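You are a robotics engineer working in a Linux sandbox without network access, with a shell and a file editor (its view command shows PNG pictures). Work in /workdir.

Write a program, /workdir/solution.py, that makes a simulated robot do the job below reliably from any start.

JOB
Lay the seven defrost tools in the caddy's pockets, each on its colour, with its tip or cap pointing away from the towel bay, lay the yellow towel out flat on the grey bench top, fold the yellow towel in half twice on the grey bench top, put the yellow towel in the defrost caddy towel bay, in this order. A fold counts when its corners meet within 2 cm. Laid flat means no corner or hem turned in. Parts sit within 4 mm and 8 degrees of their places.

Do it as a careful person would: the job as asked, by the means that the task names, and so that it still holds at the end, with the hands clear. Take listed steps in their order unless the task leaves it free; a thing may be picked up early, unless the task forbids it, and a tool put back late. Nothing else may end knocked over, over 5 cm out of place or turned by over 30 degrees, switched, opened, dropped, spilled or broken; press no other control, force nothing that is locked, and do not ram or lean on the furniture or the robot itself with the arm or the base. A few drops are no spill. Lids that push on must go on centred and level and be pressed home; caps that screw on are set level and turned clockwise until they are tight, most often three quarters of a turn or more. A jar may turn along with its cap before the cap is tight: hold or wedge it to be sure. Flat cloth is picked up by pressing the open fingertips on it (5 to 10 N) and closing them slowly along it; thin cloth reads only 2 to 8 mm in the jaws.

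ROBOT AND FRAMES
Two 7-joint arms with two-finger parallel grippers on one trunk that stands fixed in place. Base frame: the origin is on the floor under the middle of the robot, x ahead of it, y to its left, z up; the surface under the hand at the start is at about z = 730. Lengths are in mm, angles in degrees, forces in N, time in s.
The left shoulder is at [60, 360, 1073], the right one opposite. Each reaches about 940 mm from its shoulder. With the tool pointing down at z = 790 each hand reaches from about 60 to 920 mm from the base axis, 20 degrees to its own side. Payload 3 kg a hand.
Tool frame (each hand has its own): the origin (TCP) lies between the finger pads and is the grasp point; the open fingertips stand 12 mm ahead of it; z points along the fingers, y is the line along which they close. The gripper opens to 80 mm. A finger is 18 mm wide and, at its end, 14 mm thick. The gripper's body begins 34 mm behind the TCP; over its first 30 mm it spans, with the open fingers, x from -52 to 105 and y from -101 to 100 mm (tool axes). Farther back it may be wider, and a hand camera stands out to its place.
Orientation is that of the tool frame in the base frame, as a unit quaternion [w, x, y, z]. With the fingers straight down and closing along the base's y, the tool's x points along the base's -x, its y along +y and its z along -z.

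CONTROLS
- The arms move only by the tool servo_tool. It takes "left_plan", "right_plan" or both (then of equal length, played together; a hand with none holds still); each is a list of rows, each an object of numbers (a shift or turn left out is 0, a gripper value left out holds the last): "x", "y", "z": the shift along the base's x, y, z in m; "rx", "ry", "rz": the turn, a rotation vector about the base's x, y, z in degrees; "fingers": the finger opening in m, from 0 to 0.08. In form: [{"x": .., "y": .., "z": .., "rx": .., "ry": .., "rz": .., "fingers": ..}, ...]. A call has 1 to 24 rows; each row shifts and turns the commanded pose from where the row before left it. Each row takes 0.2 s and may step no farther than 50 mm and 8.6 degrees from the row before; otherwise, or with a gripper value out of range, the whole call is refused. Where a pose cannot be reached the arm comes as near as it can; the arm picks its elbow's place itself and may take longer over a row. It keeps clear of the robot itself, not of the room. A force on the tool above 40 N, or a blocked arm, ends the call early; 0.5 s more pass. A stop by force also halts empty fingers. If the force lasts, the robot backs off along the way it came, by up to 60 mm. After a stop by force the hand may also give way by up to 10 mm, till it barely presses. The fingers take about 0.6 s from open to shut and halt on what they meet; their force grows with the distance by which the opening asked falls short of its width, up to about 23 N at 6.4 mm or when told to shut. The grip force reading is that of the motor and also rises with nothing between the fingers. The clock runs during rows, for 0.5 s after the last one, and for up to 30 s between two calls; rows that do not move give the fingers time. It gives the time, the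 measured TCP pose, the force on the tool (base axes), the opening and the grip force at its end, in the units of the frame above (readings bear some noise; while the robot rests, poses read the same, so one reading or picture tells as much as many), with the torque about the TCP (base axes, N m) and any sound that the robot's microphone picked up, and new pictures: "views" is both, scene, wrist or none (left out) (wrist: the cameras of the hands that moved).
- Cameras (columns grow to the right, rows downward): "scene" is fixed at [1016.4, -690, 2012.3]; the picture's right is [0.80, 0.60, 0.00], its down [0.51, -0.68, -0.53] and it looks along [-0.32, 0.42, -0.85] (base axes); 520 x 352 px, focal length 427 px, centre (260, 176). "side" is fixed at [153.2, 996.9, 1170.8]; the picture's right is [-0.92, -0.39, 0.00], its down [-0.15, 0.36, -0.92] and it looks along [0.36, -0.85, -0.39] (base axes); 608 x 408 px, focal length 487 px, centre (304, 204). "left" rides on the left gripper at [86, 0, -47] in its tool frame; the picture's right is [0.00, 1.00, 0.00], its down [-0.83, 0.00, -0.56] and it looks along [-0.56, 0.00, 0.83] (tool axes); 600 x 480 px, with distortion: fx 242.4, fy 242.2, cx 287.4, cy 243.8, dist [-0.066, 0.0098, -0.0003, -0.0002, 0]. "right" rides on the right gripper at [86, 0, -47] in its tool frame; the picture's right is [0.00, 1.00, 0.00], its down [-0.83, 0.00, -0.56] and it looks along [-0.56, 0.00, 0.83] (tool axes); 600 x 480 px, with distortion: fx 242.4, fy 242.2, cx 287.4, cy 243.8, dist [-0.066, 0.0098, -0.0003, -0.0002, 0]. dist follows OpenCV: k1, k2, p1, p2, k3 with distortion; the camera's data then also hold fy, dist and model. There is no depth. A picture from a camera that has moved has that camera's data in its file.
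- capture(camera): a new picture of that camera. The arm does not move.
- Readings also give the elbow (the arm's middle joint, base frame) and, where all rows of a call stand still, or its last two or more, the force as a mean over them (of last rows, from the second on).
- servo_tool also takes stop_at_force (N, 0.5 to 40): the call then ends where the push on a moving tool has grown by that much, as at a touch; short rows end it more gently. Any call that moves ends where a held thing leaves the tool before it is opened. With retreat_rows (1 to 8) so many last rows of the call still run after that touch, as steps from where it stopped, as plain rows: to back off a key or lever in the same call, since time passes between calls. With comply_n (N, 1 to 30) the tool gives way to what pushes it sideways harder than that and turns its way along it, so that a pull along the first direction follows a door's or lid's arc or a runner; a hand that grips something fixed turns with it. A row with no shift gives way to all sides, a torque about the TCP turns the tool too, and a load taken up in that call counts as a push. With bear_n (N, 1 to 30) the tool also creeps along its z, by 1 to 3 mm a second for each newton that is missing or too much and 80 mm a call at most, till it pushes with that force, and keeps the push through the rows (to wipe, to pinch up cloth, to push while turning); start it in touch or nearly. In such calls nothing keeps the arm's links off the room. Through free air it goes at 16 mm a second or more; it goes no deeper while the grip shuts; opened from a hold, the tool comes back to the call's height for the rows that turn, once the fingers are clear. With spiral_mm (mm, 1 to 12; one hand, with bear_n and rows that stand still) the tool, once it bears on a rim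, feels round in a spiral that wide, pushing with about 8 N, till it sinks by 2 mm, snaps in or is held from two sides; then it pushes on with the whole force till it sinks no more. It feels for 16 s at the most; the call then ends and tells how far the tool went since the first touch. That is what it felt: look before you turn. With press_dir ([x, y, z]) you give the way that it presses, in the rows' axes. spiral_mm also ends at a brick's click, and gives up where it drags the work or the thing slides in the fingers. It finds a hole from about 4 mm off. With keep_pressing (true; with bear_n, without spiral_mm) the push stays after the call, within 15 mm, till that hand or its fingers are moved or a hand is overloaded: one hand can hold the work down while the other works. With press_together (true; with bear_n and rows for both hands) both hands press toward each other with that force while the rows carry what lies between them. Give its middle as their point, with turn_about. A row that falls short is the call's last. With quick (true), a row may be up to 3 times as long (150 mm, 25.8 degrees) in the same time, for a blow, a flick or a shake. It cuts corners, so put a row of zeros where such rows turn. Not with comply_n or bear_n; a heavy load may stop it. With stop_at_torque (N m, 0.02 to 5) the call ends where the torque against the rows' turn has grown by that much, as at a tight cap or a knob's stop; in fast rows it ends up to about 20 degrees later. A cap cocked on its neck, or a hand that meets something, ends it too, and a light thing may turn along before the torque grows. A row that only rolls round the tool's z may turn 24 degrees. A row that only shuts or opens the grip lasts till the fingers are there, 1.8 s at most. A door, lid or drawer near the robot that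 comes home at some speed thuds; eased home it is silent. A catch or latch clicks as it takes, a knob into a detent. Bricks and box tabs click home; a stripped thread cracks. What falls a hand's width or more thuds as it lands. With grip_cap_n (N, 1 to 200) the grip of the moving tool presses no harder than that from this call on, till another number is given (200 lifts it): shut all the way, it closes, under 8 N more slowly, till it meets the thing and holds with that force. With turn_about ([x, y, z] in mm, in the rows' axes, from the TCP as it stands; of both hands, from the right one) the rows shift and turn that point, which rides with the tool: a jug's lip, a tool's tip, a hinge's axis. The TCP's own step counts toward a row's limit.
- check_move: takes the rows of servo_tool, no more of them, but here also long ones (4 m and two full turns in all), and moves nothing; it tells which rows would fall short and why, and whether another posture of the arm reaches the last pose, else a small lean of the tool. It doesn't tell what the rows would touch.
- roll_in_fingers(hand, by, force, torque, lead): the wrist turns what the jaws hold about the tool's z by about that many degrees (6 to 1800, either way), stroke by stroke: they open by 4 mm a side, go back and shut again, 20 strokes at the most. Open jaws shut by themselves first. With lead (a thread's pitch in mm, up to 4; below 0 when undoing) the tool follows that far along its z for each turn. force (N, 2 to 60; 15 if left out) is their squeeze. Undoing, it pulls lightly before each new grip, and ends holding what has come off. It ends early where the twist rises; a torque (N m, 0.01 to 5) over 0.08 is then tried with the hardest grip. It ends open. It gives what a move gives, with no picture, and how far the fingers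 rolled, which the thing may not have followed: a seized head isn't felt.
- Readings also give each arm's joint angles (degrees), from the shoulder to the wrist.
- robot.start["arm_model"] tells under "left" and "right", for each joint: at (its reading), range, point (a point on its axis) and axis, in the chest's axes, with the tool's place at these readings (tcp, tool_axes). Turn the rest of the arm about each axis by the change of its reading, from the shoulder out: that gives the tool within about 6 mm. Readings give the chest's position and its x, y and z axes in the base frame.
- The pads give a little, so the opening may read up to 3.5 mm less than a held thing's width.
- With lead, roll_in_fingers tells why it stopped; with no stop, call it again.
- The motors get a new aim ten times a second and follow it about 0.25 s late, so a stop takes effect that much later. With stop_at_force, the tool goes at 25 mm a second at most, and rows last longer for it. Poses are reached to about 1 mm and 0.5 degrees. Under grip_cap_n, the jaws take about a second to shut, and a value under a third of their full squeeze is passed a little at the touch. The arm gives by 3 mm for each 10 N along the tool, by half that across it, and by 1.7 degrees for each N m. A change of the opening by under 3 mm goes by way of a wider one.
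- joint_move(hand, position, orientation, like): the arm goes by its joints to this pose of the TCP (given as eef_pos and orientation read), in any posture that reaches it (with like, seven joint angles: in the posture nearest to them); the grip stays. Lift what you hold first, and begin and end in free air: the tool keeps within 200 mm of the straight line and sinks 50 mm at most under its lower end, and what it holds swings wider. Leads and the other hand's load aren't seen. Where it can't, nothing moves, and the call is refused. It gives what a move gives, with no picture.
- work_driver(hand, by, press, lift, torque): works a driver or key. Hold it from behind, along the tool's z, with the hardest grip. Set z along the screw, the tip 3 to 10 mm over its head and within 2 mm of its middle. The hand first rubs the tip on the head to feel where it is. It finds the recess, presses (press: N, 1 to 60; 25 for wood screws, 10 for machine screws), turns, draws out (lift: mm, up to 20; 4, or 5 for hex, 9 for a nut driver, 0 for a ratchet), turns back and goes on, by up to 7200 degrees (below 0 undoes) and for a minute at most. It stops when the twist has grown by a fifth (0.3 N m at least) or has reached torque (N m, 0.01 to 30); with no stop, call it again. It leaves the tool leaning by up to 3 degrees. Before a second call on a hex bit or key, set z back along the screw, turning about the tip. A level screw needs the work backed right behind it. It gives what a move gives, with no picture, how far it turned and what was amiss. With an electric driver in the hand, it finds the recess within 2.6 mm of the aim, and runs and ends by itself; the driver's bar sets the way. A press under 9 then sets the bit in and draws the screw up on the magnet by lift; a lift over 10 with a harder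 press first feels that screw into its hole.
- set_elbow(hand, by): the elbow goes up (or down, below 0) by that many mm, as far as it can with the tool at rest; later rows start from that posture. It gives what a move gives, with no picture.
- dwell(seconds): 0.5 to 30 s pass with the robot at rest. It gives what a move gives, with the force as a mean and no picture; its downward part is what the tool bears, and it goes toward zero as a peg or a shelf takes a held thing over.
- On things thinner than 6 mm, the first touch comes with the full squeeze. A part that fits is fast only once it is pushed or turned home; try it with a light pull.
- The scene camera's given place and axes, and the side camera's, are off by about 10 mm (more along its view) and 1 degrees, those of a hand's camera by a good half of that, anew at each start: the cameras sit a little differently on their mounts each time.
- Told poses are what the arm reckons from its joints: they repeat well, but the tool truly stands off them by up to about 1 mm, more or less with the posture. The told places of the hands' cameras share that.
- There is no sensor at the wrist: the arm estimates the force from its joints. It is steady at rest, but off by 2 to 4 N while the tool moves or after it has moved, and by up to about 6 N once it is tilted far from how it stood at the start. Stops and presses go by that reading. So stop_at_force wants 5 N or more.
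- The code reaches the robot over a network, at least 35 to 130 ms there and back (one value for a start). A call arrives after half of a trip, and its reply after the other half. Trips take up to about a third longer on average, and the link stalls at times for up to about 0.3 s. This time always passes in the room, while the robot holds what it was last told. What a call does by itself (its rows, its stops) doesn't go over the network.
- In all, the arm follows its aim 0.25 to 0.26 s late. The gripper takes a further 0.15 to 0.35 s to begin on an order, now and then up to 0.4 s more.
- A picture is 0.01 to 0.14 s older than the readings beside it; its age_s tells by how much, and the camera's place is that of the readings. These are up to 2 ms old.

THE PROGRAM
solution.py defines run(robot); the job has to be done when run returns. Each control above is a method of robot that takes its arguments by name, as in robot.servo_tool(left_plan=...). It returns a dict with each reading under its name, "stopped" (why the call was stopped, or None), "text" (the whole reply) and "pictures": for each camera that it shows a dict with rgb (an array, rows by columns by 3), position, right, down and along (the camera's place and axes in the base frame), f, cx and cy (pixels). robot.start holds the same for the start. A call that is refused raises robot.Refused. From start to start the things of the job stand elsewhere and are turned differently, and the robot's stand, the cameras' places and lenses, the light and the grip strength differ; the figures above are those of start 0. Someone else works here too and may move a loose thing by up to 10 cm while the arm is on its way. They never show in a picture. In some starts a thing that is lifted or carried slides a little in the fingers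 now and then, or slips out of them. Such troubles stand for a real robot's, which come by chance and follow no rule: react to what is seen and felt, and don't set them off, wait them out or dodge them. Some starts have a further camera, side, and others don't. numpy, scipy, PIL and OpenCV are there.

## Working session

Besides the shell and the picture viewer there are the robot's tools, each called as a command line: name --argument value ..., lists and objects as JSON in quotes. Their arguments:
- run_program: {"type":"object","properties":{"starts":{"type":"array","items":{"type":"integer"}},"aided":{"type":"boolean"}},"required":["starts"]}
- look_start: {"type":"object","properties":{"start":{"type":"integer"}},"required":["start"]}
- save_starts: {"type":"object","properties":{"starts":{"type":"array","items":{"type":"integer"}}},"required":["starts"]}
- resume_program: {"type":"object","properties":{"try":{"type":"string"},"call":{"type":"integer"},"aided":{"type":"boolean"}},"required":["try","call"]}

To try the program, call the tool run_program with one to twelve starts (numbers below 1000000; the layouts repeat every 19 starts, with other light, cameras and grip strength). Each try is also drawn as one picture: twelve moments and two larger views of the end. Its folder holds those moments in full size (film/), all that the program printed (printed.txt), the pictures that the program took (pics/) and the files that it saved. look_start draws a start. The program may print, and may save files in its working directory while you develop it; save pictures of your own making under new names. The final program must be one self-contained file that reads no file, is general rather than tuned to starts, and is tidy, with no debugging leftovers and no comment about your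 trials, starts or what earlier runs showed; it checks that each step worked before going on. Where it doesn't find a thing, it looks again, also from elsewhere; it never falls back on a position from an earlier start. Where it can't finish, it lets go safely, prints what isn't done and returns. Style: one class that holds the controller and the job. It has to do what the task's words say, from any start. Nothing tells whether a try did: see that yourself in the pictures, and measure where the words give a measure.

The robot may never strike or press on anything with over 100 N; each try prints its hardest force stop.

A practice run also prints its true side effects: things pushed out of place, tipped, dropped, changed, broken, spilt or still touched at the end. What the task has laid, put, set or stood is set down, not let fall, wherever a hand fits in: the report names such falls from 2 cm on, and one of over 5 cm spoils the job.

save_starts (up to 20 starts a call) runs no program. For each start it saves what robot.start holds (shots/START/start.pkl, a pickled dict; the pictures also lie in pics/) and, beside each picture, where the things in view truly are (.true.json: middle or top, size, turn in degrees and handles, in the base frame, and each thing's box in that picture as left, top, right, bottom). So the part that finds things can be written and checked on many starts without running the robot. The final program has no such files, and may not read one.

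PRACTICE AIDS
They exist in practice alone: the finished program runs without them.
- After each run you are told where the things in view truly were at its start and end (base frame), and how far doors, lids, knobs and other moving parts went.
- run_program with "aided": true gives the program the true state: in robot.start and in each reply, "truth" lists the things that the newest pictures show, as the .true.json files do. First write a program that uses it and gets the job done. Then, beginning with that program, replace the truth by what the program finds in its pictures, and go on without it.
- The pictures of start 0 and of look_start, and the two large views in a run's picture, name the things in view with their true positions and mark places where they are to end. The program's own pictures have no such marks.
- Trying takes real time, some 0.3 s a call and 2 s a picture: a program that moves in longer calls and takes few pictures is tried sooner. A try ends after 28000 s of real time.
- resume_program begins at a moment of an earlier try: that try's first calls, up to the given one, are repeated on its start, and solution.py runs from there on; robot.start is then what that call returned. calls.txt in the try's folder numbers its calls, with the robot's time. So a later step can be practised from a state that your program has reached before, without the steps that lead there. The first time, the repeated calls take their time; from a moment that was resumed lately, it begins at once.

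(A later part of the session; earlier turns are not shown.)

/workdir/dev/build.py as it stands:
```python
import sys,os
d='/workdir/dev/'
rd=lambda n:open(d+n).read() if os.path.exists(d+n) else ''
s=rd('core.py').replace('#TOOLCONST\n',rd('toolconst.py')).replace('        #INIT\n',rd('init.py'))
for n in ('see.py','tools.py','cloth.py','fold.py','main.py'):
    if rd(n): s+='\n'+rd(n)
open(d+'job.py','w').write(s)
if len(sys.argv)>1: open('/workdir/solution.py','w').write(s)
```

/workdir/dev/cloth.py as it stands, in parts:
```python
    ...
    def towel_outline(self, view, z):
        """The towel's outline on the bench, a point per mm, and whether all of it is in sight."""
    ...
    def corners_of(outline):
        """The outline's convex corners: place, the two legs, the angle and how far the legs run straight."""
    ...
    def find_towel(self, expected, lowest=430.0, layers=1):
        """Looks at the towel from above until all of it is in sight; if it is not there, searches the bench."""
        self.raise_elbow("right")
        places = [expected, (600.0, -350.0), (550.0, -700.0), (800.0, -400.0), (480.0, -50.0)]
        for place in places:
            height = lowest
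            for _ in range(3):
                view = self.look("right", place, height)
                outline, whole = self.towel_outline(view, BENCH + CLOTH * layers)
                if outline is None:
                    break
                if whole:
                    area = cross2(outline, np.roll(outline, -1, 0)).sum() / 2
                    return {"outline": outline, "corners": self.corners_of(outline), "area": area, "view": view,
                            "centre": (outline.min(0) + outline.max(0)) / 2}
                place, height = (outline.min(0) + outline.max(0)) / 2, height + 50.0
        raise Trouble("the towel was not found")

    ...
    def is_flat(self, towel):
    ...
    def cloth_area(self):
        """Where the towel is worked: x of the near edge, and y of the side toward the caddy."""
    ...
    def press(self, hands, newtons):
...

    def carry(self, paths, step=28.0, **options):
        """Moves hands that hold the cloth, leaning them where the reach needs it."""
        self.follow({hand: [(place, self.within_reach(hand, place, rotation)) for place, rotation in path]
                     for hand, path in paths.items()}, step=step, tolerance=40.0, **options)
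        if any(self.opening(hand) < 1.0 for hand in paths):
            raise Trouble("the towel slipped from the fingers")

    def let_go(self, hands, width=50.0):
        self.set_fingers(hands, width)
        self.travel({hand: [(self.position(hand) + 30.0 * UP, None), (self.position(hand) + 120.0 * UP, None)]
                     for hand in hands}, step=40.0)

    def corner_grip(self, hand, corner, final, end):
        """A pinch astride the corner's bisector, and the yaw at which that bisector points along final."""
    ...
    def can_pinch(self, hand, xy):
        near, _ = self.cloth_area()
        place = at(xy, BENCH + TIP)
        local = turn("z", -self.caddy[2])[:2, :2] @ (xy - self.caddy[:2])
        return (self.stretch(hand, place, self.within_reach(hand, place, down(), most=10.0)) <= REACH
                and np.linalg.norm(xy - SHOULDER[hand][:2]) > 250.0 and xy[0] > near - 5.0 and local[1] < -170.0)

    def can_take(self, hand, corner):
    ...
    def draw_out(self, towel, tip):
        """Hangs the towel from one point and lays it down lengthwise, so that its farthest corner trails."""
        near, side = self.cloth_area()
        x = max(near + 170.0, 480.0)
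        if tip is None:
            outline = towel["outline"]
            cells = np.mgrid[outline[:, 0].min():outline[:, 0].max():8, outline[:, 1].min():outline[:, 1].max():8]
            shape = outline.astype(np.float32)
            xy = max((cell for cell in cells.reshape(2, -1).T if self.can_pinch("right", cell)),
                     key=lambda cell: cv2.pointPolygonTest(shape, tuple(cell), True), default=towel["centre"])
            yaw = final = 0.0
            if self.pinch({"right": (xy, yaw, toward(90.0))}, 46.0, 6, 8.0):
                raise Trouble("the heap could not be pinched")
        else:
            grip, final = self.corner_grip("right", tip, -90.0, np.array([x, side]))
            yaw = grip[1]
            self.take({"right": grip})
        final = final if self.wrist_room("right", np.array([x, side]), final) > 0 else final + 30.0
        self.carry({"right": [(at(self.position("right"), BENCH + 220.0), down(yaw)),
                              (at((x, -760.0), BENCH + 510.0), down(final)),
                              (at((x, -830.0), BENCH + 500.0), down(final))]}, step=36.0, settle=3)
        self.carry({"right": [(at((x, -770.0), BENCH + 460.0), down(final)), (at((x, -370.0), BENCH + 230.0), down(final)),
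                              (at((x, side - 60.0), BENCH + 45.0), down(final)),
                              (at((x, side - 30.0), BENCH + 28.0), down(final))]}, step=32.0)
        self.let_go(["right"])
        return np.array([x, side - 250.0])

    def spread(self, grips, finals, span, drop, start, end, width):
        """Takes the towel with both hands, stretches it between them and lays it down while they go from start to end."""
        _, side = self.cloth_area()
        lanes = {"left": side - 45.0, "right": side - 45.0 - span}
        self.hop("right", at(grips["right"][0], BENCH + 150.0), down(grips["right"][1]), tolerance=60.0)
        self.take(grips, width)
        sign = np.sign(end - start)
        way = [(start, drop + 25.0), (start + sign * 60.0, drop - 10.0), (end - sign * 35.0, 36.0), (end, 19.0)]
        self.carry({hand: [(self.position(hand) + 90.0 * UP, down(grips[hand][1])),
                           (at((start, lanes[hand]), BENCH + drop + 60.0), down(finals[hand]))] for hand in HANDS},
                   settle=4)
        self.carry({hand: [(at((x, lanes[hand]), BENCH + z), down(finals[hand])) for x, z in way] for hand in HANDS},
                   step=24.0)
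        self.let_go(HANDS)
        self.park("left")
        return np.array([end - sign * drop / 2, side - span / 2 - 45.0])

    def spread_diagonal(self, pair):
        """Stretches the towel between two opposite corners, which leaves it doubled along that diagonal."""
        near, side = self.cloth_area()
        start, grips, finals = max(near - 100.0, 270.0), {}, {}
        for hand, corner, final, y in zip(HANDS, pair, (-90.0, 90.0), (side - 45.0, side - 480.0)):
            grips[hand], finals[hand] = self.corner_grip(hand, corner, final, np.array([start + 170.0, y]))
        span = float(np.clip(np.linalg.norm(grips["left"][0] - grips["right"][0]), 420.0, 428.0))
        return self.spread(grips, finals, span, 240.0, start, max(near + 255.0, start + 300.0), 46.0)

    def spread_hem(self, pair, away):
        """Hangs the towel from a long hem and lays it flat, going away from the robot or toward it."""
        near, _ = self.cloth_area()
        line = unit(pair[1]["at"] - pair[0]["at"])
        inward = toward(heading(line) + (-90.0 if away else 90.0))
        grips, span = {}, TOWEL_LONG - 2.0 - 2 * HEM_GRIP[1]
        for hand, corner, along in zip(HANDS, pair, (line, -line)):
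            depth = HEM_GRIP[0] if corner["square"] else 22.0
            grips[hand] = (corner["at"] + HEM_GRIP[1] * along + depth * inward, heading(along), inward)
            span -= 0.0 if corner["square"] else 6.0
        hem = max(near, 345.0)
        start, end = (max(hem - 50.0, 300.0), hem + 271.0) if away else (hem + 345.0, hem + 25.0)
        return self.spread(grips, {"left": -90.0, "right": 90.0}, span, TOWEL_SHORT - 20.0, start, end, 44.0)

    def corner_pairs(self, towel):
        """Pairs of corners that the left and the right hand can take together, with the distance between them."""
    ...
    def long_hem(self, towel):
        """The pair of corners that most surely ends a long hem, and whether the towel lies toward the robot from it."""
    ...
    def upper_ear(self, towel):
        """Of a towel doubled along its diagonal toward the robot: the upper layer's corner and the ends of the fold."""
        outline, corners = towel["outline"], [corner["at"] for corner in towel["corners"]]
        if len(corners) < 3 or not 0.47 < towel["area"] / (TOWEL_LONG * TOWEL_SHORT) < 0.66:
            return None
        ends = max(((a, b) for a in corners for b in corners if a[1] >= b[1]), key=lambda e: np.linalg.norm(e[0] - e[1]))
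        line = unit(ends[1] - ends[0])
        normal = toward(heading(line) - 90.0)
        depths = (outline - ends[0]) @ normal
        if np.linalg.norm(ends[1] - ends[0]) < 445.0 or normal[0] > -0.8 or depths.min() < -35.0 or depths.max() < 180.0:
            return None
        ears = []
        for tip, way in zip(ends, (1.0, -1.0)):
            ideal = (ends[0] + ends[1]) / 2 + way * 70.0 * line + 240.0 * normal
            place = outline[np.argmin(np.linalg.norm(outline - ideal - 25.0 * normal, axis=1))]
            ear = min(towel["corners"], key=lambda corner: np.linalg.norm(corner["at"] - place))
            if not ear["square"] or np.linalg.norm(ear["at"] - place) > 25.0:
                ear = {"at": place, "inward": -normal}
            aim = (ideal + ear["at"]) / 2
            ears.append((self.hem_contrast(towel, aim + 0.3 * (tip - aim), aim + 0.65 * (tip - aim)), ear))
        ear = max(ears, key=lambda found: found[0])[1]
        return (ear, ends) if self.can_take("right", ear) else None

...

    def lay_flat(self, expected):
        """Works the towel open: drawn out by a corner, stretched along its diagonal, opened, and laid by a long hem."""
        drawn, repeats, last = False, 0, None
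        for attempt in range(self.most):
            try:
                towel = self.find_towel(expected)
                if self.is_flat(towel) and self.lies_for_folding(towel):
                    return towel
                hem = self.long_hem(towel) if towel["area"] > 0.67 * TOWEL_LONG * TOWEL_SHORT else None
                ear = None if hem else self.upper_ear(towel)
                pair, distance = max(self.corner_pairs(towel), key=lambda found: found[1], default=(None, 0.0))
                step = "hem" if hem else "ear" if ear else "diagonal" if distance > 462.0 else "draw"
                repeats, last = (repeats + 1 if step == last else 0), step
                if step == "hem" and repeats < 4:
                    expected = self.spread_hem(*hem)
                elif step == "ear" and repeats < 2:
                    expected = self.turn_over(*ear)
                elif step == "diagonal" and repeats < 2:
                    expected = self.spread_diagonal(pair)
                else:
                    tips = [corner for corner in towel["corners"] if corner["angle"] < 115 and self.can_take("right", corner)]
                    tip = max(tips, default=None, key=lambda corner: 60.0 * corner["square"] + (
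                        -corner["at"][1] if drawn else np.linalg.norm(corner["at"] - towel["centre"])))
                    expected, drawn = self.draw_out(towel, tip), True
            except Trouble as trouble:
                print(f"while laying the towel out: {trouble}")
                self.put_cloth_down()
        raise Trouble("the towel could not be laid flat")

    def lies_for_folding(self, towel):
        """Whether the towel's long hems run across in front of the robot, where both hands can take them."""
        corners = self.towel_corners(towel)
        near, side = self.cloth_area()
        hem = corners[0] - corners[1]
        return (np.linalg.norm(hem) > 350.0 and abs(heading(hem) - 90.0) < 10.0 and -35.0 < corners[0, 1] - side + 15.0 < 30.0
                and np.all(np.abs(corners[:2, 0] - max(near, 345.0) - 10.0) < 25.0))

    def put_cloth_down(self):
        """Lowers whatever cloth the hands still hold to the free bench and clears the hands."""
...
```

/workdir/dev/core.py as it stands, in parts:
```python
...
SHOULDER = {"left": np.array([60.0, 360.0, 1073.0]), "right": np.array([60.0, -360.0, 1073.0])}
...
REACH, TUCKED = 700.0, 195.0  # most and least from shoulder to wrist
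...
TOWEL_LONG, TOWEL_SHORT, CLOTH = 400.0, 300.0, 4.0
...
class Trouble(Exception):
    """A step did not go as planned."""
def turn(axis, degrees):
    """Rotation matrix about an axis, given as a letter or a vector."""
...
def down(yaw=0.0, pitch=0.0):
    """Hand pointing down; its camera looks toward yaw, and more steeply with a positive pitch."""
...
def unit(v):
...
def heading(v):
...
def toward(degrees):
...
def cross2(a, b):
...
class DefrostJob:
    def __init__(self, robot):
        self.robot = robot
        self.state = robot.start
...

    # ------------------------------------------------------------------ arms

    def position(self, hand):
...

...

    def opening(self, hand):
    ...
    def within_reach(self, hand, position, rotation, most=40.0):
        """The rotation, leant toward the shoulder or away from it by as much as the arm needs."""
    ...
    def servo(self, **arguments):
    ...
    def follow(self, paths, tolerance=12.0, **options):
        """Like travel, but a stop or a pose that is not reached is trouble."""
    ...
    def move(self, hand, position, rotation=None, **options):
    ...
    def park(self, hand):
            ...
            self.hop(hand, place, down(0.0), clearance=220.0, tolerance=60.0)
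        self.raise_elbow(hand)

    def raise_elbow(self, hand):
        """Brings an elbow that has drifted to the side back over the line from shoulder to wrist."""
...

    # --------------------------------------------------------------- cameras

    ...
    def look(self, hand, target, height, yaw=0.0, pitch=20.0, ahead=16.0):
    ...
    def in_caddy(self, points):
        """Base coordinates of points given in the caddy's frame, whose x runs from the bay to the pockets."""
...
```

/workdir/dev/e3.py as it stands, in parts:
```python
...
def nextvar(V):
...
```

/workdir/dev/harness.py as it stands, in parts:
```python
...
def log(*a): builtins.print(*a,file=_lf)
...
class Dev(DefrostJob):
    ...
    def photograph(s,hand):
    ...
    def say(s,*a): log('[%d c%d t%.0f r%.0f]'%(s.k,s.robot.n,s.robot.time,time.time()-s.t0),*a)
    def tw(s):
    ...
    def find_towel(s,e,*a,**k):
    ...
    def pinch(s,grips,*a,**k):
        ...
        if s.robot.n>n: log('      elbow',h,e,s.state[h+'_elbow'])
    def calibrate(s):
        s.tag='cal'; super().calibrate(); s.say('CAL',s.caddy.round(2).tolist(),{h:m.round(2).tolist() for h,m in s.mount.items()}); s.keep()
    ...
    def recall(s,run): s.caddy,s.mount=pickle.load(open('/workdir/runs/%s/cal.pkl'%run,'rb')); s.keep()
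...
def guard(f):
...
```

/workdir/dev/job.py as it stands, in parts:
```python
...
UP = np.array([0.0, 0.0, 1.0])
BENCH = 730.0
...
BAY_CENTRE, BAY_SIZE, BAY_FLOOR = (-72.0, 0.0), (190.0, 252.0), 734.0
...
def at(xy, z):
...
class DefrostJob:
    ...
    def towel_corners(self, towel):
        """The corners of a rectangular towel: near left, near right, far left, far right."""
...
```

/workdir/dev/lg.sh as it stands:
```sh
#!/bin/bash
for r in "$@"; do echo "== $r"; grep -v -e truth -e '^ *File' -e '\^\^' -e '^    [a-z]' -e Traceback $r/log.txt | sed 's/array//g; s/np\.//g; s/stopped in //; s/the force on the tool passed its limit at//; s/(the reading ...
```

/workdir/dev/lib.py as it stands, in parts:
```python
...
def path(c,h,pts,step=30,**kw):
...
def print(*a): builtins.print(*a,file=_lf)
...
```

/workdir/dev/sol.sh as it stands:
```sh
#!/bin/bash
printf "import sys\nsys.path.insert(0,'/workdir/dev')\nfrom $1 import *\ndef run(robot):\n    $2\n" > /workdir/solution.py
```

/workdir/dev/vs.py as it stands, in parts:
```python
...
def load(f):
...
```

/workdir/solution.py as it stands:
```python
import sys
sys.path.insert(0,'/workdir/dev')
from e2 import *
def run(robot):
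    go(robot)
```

View /workdir/dev/m1.png

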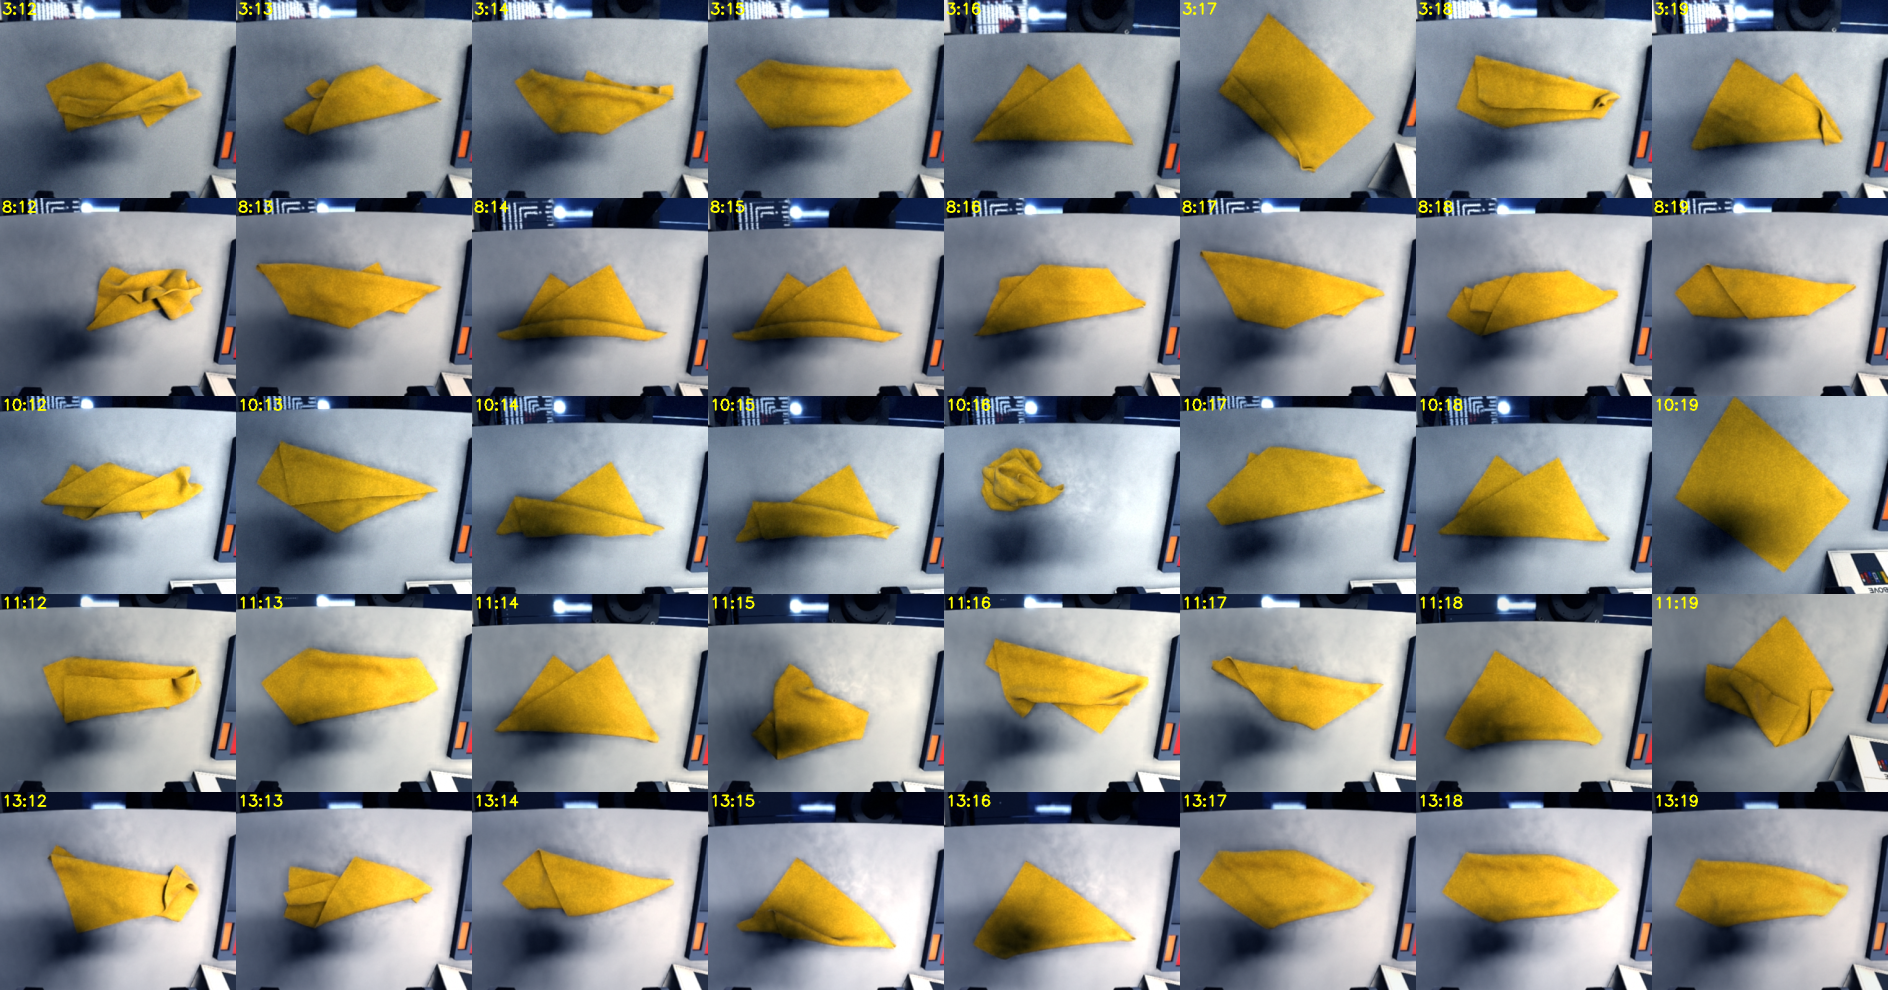

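```bash
cd /workdir; python3 dev/vs.py 'runs/024_*' "V[-2:] if T('bay') else []" 6 0.75 "(110,30,510,340)"; for a in "13 15" "13 16" "13 17" "13 18" "13 19" "3 17" "17 14" "2 14" "11 18" "3 14" "11 16"; do set -- $a; grep "^\[$(($2+1)) c.*towel area" runs/024_start$1/log.txt | sed "s/^\[[^]]*\]/$1:$2/; s/  */ /g" | cut -c1-260; done
```

```text
13:15 towel area 0.47 [478.5 222.1] fault 153 [([621, -582], 50, ''), ([686, -109], 52, ''), ([435, -399], 92, 'S')]
13:16 towel area 0.55 [394.3 297.7] fault 221 [([442, -416], 92, 'S'), ([676, -588], 88, 'S'), ([660, -101], 47, '')]
13:17 towel area 0.55 [486.5 211. ] fault 103 [([524, -591], 90, 'S'), ([542, -103], 71, '')]
13:18 towel area 0.55 [492.9 184.9] fault 69 [([455, -501], 117, ''), ([557, -578], 86, 'S'), ([555, -78], 82, 'S')]
13:19 towel area 0.51 [484.2 179.3] fault 76 [([470, -513], 111, ''), ([592, -590], 86, 'S'), ([547, -98], 72, '')]
3:17 towel area 0.83 [399.1 282.9] fault 41 [([681, -507], 87, 'S'), ([942, -267], 124, ''), ([952, -224], 116, ''), ([756, -52], 91, 'S'), ([502, -357], 92, 'S')]
17:14 towel area 0.54 [452.3 239.3] fault 145 [([644, -555], 78, ''), ([634, -103], 92, ''), ([504, -221], 115, ''), ([418, -417], 91, 'S')]
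2:14 towel area 0.53 [458.3 200.1] fault 91 [([550, -508], 88, 'S'), ([464, -55], 129, ''), ([434, -78], 131, '')]
11:18 towel area 0.58 [396.2 312.8] fault 220 [([716, -536], 90, 'S'), ([712, -56], 90, ''), ([473, -370], 93, 'S')]
3:14 towel area 0.41 [444.8 172.9] fault 94 [([558, -478], 90, 'S'), ([598, -31], 115, ''), ([565, -36], 83, 'S'), ([534, -276], 112, ''), ([528, -430], 126, '')]
11:16 towel area 0.49 [449.6 187.3] fault 82 [([538, -469], 92, 'S'), ([687, -370], 87, 'S'), ([733, -141], 93, 'S'), ([577, -17], 74, ''), ([478, -434], 104, '')]
```

View /workdir/dev/m1.png

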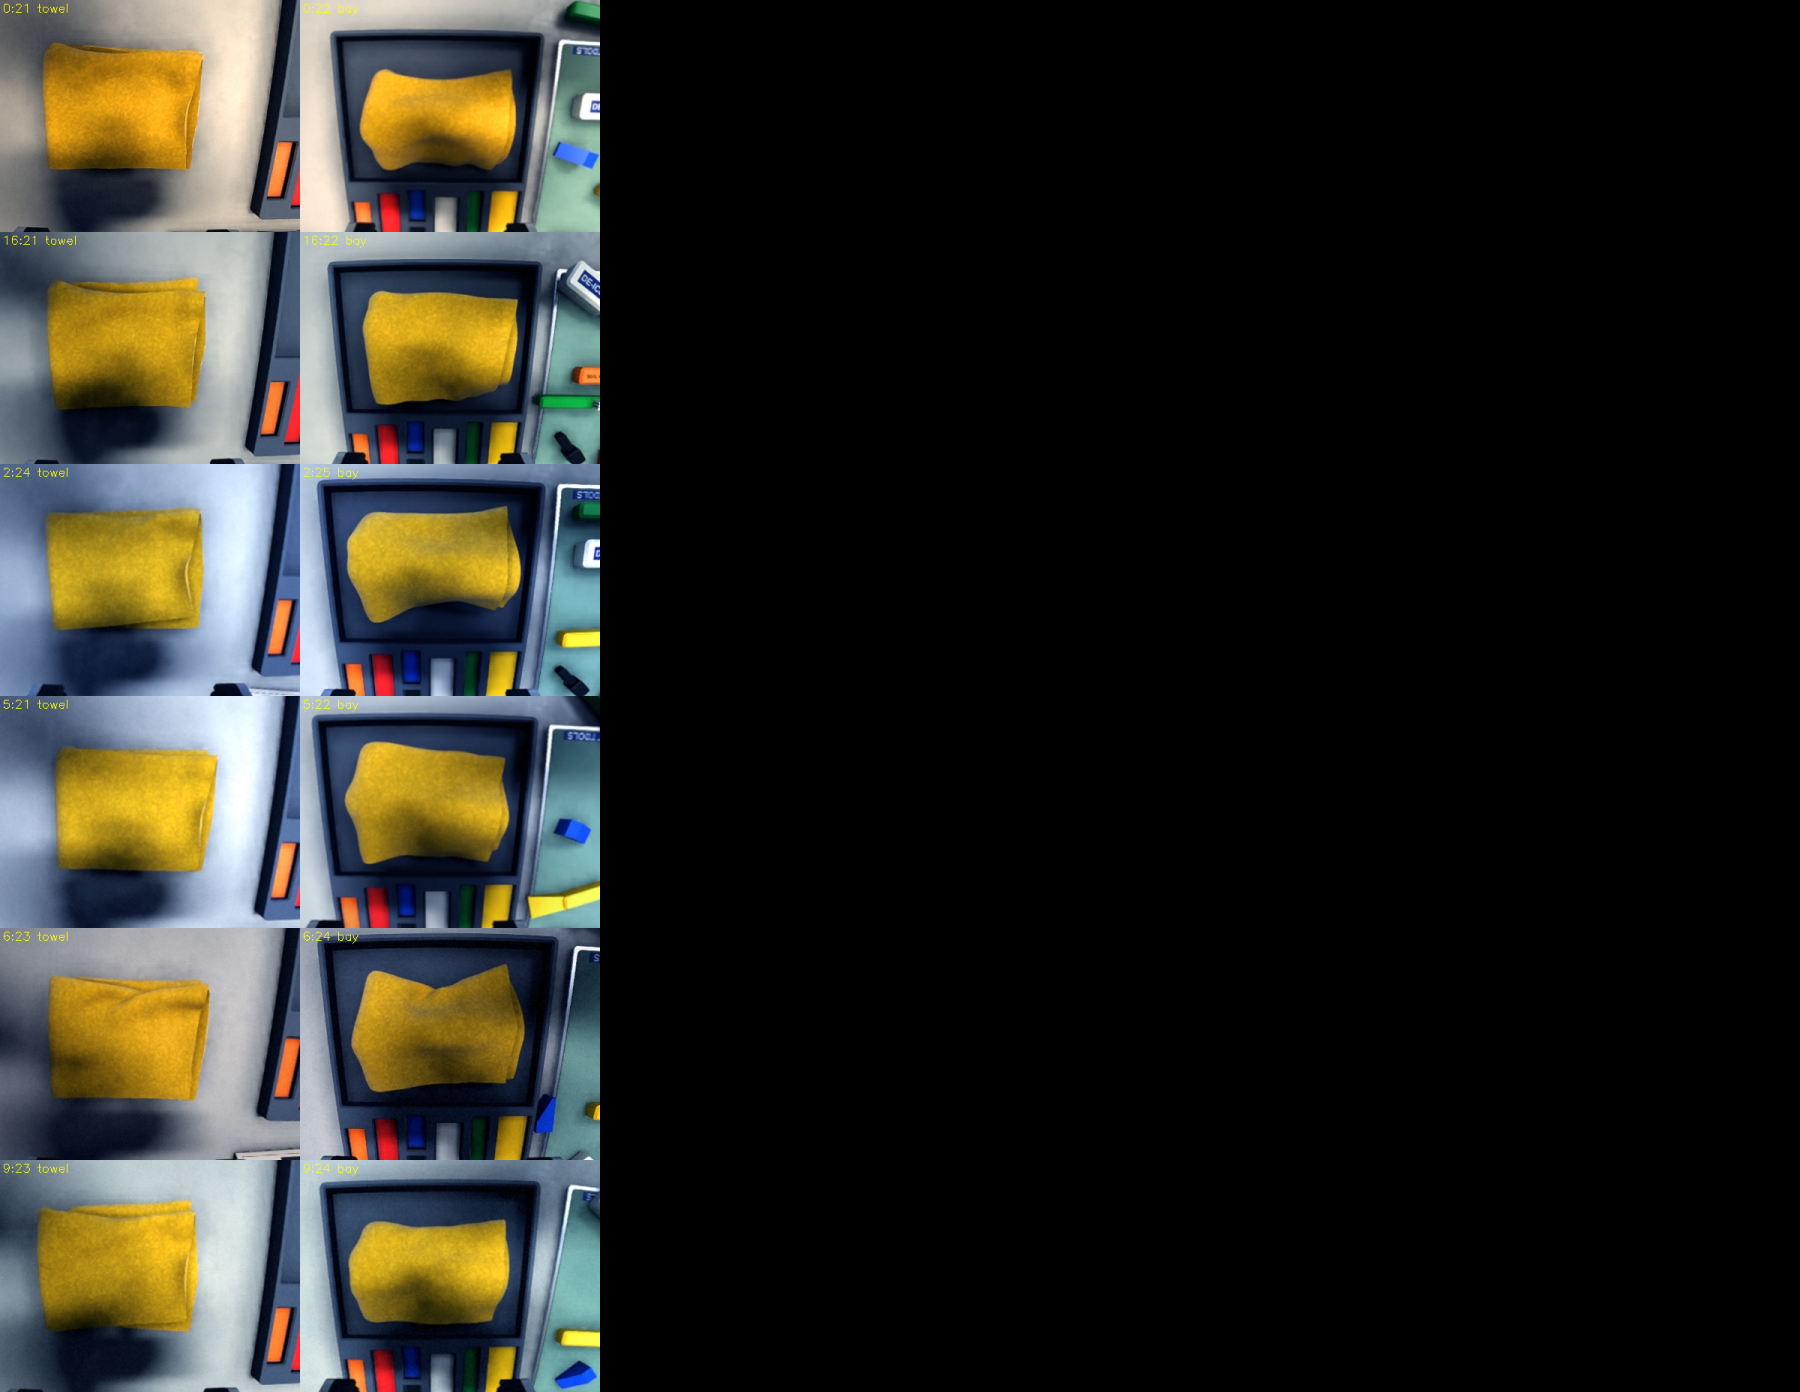

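```bash
cd /workdir; cat > dev/e4.py <<'E'
from harness import *
from e3 import nextvar
def spread4(j):
    c=np.array(j.tw()[0]); return c.tolist(),(c.max(0)-c.min(0)).tolist()
def snap(j,tag):
    j.robot.capture(camera='scene'); j.say(tag,*spread4(j),j.position('left').round(),j.opening('left'))
def tr(j,t,axis='x',off=30.,w=60.,n=22.,tilt=0.,n3=0.,low=30.,hang=105.,pat=True):
    c=j.towel_corners(t); m=c.mean(0); snap(j,'before')
    along=unit(c[[0,2]].mean(0)-c[[1,3]].mean(0)); out=toward(heading(along)-90) if axis=='x' else along
    yaw=heading(out)-90; j.park('right')
    j.pinch({'left':(m-off*out,yaw,out)},w,4,n)
    bay=j.in_caddy(BAY_CENTRE); o=toward(j.caddy[2]+(0 if axis=='x' else 90)); R=down(heading(o)-90); Rt=turn(np.cross(at(o,0),UP),-tilt)@R
    half=75. if axis=='x' else 100.; end=bay-off*o; first=bay+(half-5)*o
    j.carry({'left':[(at(j.position('left')[:2]+(half+off)*.3*out,BENCH+30+.6*hang),down(yaw)),(at(j.position('left')[:2]+(half+off)*.6*out,BENCH+hang+90),down(yaw)),(at(first,BENCH+hang+90),Rt)]},settle=2)
    snap(j,'hang'); j.move('right',at(bay+(-60,-330),BENCH+150),down(80.,-25.),tolerance=80.) if axis=='x' else None
    j.carry({'left':[(at(first,BAY_FLOOR+hang+12),Rt),(at(first+.55*(end-first),BAY_FLOOR+low+.5*(hang-low)),Rt)]},step=15.)
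    j.tag='land'; j.photograph('right' if axis=='x' else 'left')
    j.carry({'left':[(at(end,BAY_FLOOR+low+8),Rt),(at(end,BAY_FLOOR+low),R)]},step=15.)
    snap(j,'down')
    if n3:
        j.press(['left'],n3); j.servo(left_plan=[{'fingers':x} for x in (.03,.05,.07)],bear_n=n3)
    j.let_go(['left'],70.); snap(j,'let'); j.tag='bay'; j.look('left',bay,260.)
def go(robot,run,V,e=(570.,-100.)):
    j=Dev(robot); j.recall(run); v=nextvar(V); log('VARIANT',v)
    guard(lambda:tr(j,j.find_towel(e,300.,4),**v))
E
rm -f dev/counter; dev/sol.sh e4 "go(robot,'017_start18',[dict(),dict(axis='y',off=55.,hang=160.)])"
```

```text
(no output)
```

resume_program --try "019_start18" --call 155 --aided true

```text
start 18: the program ran to its end; ended at 350 s after 24 calls; force stops 0; side effects: none; picture: runs/025_start18/film.png
truly, at the start (base frame, mm): frost scraper middle [649.0, 404.0, 748.0], turned 73.0 degrees; seal brush middle [331.0, 458.0, 745.0], turned -2.0 degrees; de-icer spray middle [413.0, 455.0, 749.0], turned -141.0 degrees; drain bung middle [659.0, 499.0, 749.0], turned 27.0 degrees; door wedge middle [583.0, 582.0, 742.0], turned -105.0 degrees; probe thermometer middle [412.0, 618.0, 740.0], turned -76.0 degrees; seal wax stick middle [503.0, 465.0, 748.0], turned 0.0 degrees; yellow towel middle [718.0, -285.0, 758.0], its own corners [[677.0, -190.0, 736.0], [720.0, -312.0, 733.0], [732.0, -424.0, 733.0], [674.0, -233.0, 758.0]], 20% lying open; grey bench top top [725.0, -225.0, 730.0], turned -90.0 degrees; defrost caddy towel bay top [463.0, 220.0, 734.0], turned -90.0 degrees; defrost caddy middle [535.0, 220.0, 742.0], turned -90.0 degrees; tool board middle [535.0, 465.0, 734.0], turned -90.0 degrees; leaflet middle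 [895.0, 169.0, 863.0], turned -103.0 degrees
truly, at the end (base frame, mm): frost scraper middle [649.0, 404.0, 748.0], turned 73.0 degrees; seal brush middle [331.0, 458.0, 745.0], turned -2.0 degrees; de-icer spray middle [413.0, 455.0, 749.0], turned -141.0 degrees; drain bung middle [659.0, 499.0, 749.0], turned 27.0 degrees; door wedge middle [583.0, 582.0, 742.0], turned -105.0 degrees; probe thermometer middle [412.0, 618.0, 740.0], turned -76.0 degrees; seal wax stick middle [503.0, 465.0, 748.0], turned 0.0 degrees; yellow towel middle [468.0, 216.0, 749.0], its own corners [[522.0, 327.0, 737.0], [531.0, 293.0, 743.0], [538.0, 292.0, 738.0], [526.0, 320.0, 752.0]], 26% lying open; grey bench top top [725.0, -225.0, 730.0], turned -90.0 degrees; defrost caddy towel bay top [463.0, 220.0, 734.0], turned -90.0 degrees; defrost caddy middle [535.0, 220.0, 742.0], turned -90.0 degrees; tool board middle [535.0, 465.0, 734.0], turned -90.0 degrees; leaflet middle [895.0, 169.0, 863.0], turned -103.0 degrees
```

resume_program --try "019_start18" --call 155 --aided true

```text
start 18: the program ran to its end; ended at 348 s after 25 calls; force stops 0; side effects: none; picture: runs/026_start18/film.png
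truly, at the start (base frame, mm): frost scraper middle [649.0, 404.0, 748.0], turned 73.0 degrees; seal brush middle [331.0, 458.0, 745.0], turned -2.0 degrees; de-icer spray middle [413.0, 455.0, 749.0], turned -141.0 degrees; drain bung middle [659.0, 499.0, 749.0], turned 27.0 degrees; door wedge middle [583.0, 582.0, 742.0], turned -105.0 degrees; probe thermometer middle [412.0, 618.0, 740.0], turned -76.0 degrees; seal wax stick middle [503.0, 465.0, 748.0], turned 0.0 degrees; yellow towel middle [718.0, -285.0, 758.0], its own corners [[677.0, -190.0, 736.0], [720.0, -312.0, 733.0], [732.0, -424.0, 733.0], [674.0, -233.0, 758.0]], 20% lying open; grey bench top top [725.0, -225.0, 730.0], turned -90.0 degrees; defrost caddy towel bay top [463.0, 220.0, 734.0], turned -90.0 degrees; defrost caddy middle [535.0, 220.0, 742.0], turned -90.0 degrees; tool board middle [535.0, 465.0, 734.0], turned -90.0 degrees; leaflet middle [895.0, 169.0, 863.0], turned -103.0 degrees
truly, at the end (base frame, mm): frost scraper middle [649.0, 404.0, 748.0], turned 73.0 degrees; seal brush middle [331.0, 458.0, 745.0], turned -2.0 degrees; de-icer spray middle [413.0, 455.0, 749.0], turned -141.0 degrees; drain bung middle [659.0, 499.0, 749.0], turned 27.0 degrees; door wedge middle [583.0, 582.0, 742.0], turned -105.0 degrees; probe thermometer middle [412.0, 618.0, 740.0], turned -76.0 degrees; seal wax stick middle [503.0, 465.0, 748.0], turned 0.0 degrees; yellow towel middle [455.0, 204.0, 751.0], its own corners [[497.0, 317.0, 737.0], [511.0, 285.0, 742.0], [502.0, 287.0, 737.0], [511.0, 311.0, 751.0]], 23% lying open; grey bench top top [725.0, -225.0, 730.0], turned -90.0 degrees; defrost caddy towel bay top [463.0, 220.0, 734.0], turned -90.0 degrees; defrost caddy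 middle [535.0, 220.0, 742.0], turned -90.0 degrees; tool board middle [535.0, 465.0, 734.0], turned -90.0 degrees; leaflet middle [895.0, 169.0, 863.0], turned -103.0 degrees
```

```bash
cd /workdir; W=220 dev/lg.sh runs/02[56]_*; python3 dev/vs.py 'runs/02[56]_start18' "V[1:]" 2 0.8 "(0,0,600,400)"
```

```text
== runs/025_start18
VARIANT {}
[1 c2 t0 r3] towel area 0.26 [215. 154.6] fault 12 [([492, -198], 94, 'S'), ([648, -206], 86, 'S'), ([635, 3], 104, ''), ([491, 4], 88, 'S')]
[1 c3 t0 r4] before [[633, 5, 734], [643, -27, 739], [637, -25, 733], [636, -3, 751]] [10, 32, 18] [ 421. 438. 1040.] 49.8
 elbow right [-40.1, -488.1, 1356.0] [-34.1, -413.0, 1380.9]
[1 c12 t330 r58] pinch [] [('left', ([ 538.9, -101.1, 756.7]), -88, 14.5, 29.6)]
[1 c14 t0 r85] hang [[535, 311, 818], [542, 286, 814], [536, 291, 808], [554, 305, 828]] [19, 25, 20] [534. 221. 922.] 14.0
[2 c19 t0 r131] down [[520, 321, 739], [529, 290, 745], [538, 292, 741], [523, 310, 756]] [18, 31, 17] [434. 220. 766.] 13.5
[2 c22 t0 r145] let [[522, 327, 737], [531, 293, 743], [538, 292, 738], [526, 320, 752]] [16, 35, 15] [434. 221. 884.] 70.5
== runs/026_start18
VARIANT {'axis': 'y', 'off': 55.0, 'hang': 160.0}
[1 c2 t0 r3] towel area 0.26 [215. 154.6] fault 12 [([492, -198], 94, 'S'), ([648, -206], 87, 'S'), ([635, 3], 104, ''), ([491, 4], 88, 'S')]
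[1 c3 t0 r3] before [[633, 5, 734], [643, -27, 739], [637, -25, 733], [636, -3, 751]] [10, 32, 18] [ 421. 438. 1040.] 49.8
 elbow right [-42.1, -489.1, 1355.0] [-35.0, -411.1, 1381.0]
[1 c13 t331 r68] pinch [] [('left', ([ 569.4, -155.1, 757.4]), 2, 16.0, 34.3)]
[1 c16 t0 r102] hang [[493, 339, 812], [498, 330, 832], [494, 320, 825], [505, 356, 833]] [12, 36, 21] [463. 317. 976.] 15.8
[2 c20 t0 r129] down [[498, 316, 737], [511, 285, 742], [502, 287, 737], [511, 305, 754]] [13, 31, 17] [466. 165. 766.] 15.5
[2 c23 t0 r146] let [[497, 317, 737], [511, 285, 742], [502, 287, 737], [511, 311, 751]] [14, 32, 14] [465. 166. 883.] 69.8
```

View /workdir/dev/m1.png

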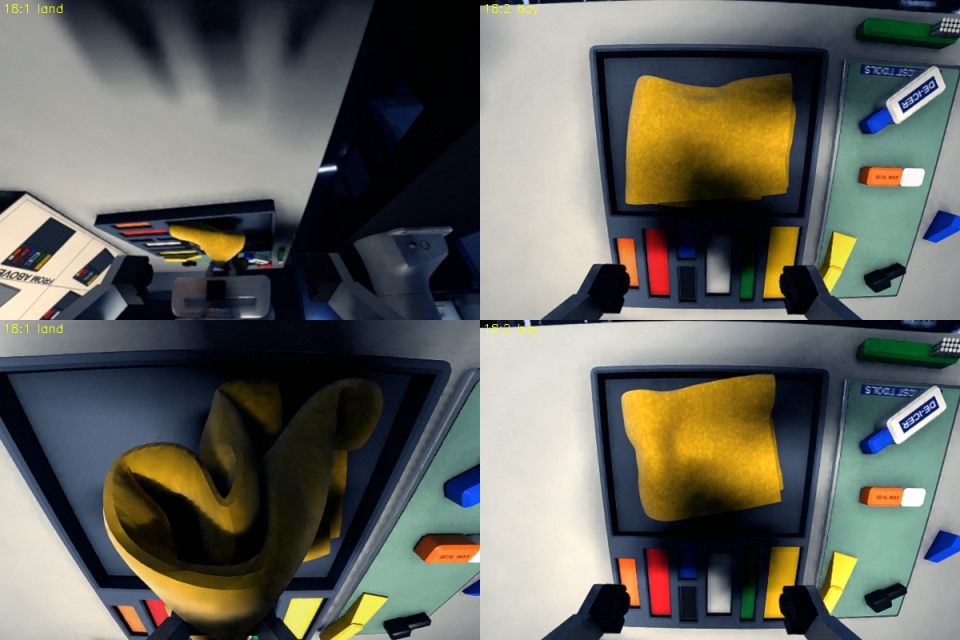

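```bash
cd /workdir; python3 - <<'E'
p='dev/cloth.py'; s=open(p).read()
def rep(a,b):
    global s
    assert s.count(a)==1,a
    s=s.replace(a,b)
rep('''        self.raise_elbow("right")
''','')
rep('''                view = self.look("right", place, height)
''','''                view = self.look("right", place, height)
                self.straighten("right")
''')
a=s.index('    def carry'); b=s.index('    def let_go')
s=s[:a]+'''    def carry(self, paths, step=28.0, **options):
        """Moves hands that hold the cloth, leaning them where the reach needs it and keeping their bodies off the bench."""
        def pose(hand, place, rotation):
            rotation = self.within_reach(hand, place, rotation)
            body = np.array([(x, y, -34.0) for x in (-52.0, 105.0) for y in (-100.0, 100.0)]) @ rotation[2]
            return at(place, max(place[2], BENCH + 8.0 - body.min())), rotation

        self.follow({hand: [pose(hand, *mark) for mark in path] for hand, path in paths.items()},
                    step=step, tolerance=40.0, **options)
        if any(self.opening(hand) < 1.0 for hand in paths):
            raise Trouble("the towel slipped from the fingers")

'''+s[b:]
rep('down(), most=10.0)) <= REACH','down(), most=14.0)) <= REACH')
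rep('''    def spread(self, grips, finals, span, drop, start, end, width):''','''    def spread(self, grips, finals, lane, span, drop, start, end, width):''')
rep('''        _, side = self.cloth_area()
        lanes = {"left": side - 45.0, "right": side - 45.0 - span}
''','''        lanes = {"left": lane, "right": lane - span}
''')
rep('side - span / 2 - 45.0])','lane - span / 2])')
rep('(side - 45.0, side - 480.0)','(side - 25.0, side - 450.0)')
rep('self.spread(grips, finals, span, 240.0, start, max(near + 255.0, start + 300.0), 46.0)','self.spread(grips, finals, side - 25.0, span, 240.0, start, max(near + 240.0, start + 300.0), 46.0)')
rep('''        near, _ = self.cloth_area()
        line = unit(pair[1]''','''        near, side = self.cloth_area()
        line = unit(pair[1]''')
rep('{"left": -90.0, "right": 90.0}, span,','{"left": -90.0, "right": 90.0}, side - 45.0, span,')
rep('not 0.47 < towel["area"]','not 0.41 < towel["area"]')
rep('''< 445.0 or normal[0] > -0.8 or depths.min() < -35.0 or depths.max() < 180.0:''','''< 440.0 or normal[0] > -0.8 or depths.min() < -35.0 or depths.max() < 165.0:''')
a=s.index('    def lay_flat'); b=s.index('    def lies_for_folding')
s=s[:a]+'''    def next_cloth_step(self, towel, done):
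        """The step that should bring the towel nearer to lying flat, as its name and what it takes hold of."""
        share = towel["area"] / (TOWEL_LONG * TOWEL_SHORT)
        last = done[-1] if done else None
        hem = self.long_hem(towel) if share > 0.67 else None
        if hem and done[-3:] != ["hem"] * 3:
            return "hem", hem
        ear = self.upper_ear(towel) if last == "diagonal" or share > 0.5 else None
        if ear and done[-2:] != ["ear"] * 2:
            return "ear", ear
        pair, distance = max(self.corner_pairs(towel), key=lambda found: found[1], default=(None, 0.0))
        if distance > 455.0 and last != "diagonal" and (pair[1]["angle"] > 65.0 or share > 0.46):
            return "diagonal", (pair,)

        def promise(corner):
            if last == "diagonal":
                return -corner["at"][0]
            return -corner["at"][1] if last == "draw" else np.linalg.norm(corner["at"] - towel["centre"])

        tips = [corner for corner in towel["corners"] if corner["angle"] < 115 and self.can_take("right", corner)]
        if done[-4:] == ["draw"] * 4 and len(done) % 2 == 0:
            tips = [corner for corner in tips if abs(corner["at"][1] - towel["centre"][1]) < 170.0]
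        return "draw", (towel, max(tips, key=lambda corner: 100.0 * corner["square"] + promise(corner), default=None))

    def lay_flat(self, expected):
        """Works the towel open: drawn out by a corner, stretched along its diagonal, opened, and laid by a long hem."""
        steps = {"draw": self.draw_out, "diagonal": self.spread_diagonal, "ear": self.turn_over, "hem": self.spread_hem}
        done = []
        for _ in range(self.most):
            towel = self.find_towel(expected)
            if self.is_flat(towel) and self.lies_for_folding(towel):
                return towel
            name, arguments = self.next_cloth_step(towel, done)
            done.append(name)
            try:
                expected = steps[name](*arguments)
            except Trouble as trouble:
                print(f"while laying the towel out: {trouble}")
                self.put_cloth_down()
        raise Trouble("the towel could not be laid flat")

'''+s[b:]
open(p,'w').write(s)
p='dev/core.py'; s=open(p).read()
a=s.index('        self.raise_elbow(hand)'); b=s.index('    # ----------------------------------------------------------'+'----- cameras')
s=s[:a]+'''        self.straighten(hand)

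    def straighten(self, hand):
        """Brings a raised arm whose shoulder or elbow has drifted round back to its plain posture."""
        side = -1.0 if hand == "left" else 1.0
        bearing = side * heading(self.position(hand) - SHOULDER[hand])
        joints = self.state[hand + "_joint angles"]
        if abs(joints[0] - bearing) > 45.0 or abs(joints[2]) > 45.0:
            try:
                self.state = self.robot.joint_move(
                    hand=hand, position=list(self.state[hand + "_eef_pos"]), orientation=list(self.state[hand + "_orientation"]),
                    like=[bearing, 0.0, 0.0, 110.0, 0.0, 70.0, bearing])
            except self.robot.Refused:
                self.state = self.robot.set_elbow(hand=hand, by=200.0)

'''+s[b:]
open(p,'w').write(s)
p='dev/harness.py'; s=open(p).read()
a=s.index('    def raise_elbow'); b=s.index('    def calibrate')
s=s[:a]+'''    def straighten(s,h):
        e=s.state[h+'_joint angles']; n=s.robot.n; super().straighten(h)
        if s.robot.n>n: log('      straighten',h,e,s.state[h+'_joint angles'])
'''+s[b:]
open(p,'w').write(s)
E
python3 dev/build.py; cat > dev/t7.py <<'E'
import sys,pickle,glob,numpy as np,re
sys.path.insert(0,'/workdir/dev')
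from job import *
from vs import load
class R: start={}
def J(d):
    j=DefrostJob(R); j.caddy=d['caddy']; j.mount[d['hand']]=d['mount']; return j
def towel(j,d,layers=1):
    o,w=j.towel_outline(d,BENCH+4*layers)
    return {"outline":o,"corners":j.corners_of(o),"area":cross2(o,np.roll(o,-1,0)).sum()/2,"view":d,"centre":(o.min(0)+o.max(0))/2}
if __name__=='__main__':
  for r in sorted(glob.glob(sys.argv[1])):
    L=open(r+'/log.txt').read(); done=[]; out=[]
    for m in re.finditer(r'\[(\d+) c.*\] (DRAW|TURN|SPREAD)(.*)',L):
        k=int(m[1])-1; d=load(f'{r}/v/{k:03d}.pkl'); j=J(d); t=towel(j,d)
        was={'DRAW':'draw','TURN':'ear'}.get(m[2],'hem' if '280.0' in m[3] else 'diagonal')
        n,a=j.next_cloth_step(t,done); done.append(was); out.append(f'{k}:{was[:3]}'+('' if n==was else '>'+n.upper()))
    print(r[5:],*out)
E
python3 dev/t7.py 'runs/024_*'
```

```text
024_start0 11:dra 12:dra 13:dia 14:ear 15:hem
024_start10 11:dra 12:dra 13:dia 14:dia>EAR 15:dra>EAR 16:dra 17:dia 18:ear 19:hem
024_start11 11:dra 12:dra 13:dia 14:ear 15:dra 16:dra 17:dia 18:ear 19:dra
024_start13 11:dra 12:dra 13:dra 14:dia 15:dia>EAR 16:dra 17:dra>DIAGONAL 18:dra>DIAGONAL 19:dra>DIAGONAL
024_start16 11:dra 12:dra 13:dia 14:ear 15:hem
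024_start17 11:dra 12:dra 13:dia 14:dra 15:dia 16:ear 17:hem
024_start2 11:dra 12:dra 13:dra 14:dra 15:dra 16:dia 17:ear 18:hem
024_start3 11:dra 12:dra 13:dra>DIAGONAL 14:dra 15:dia 16:ear 17:dra 18:dia 19:ear
024_start5 11:dra 12:dra 13:dia 14:ear 15:hem
024_start6 11:dra 12:dra 13:dia 14:dia>EAR 15:ear 16:hem 17:hem
024_start8 11:dra 12:dra 13:dia>DRAW 14:dia>EAR 15:dra>EAR 16:dra 17:dra>DIAGONAL 18:dra>DIAGONAL 19:dra>DIAGONAL
024_start9 11:dra 12:dra 13:dra>DIAGONAL 14:dia 15:ear 16:hem 17:hem
```

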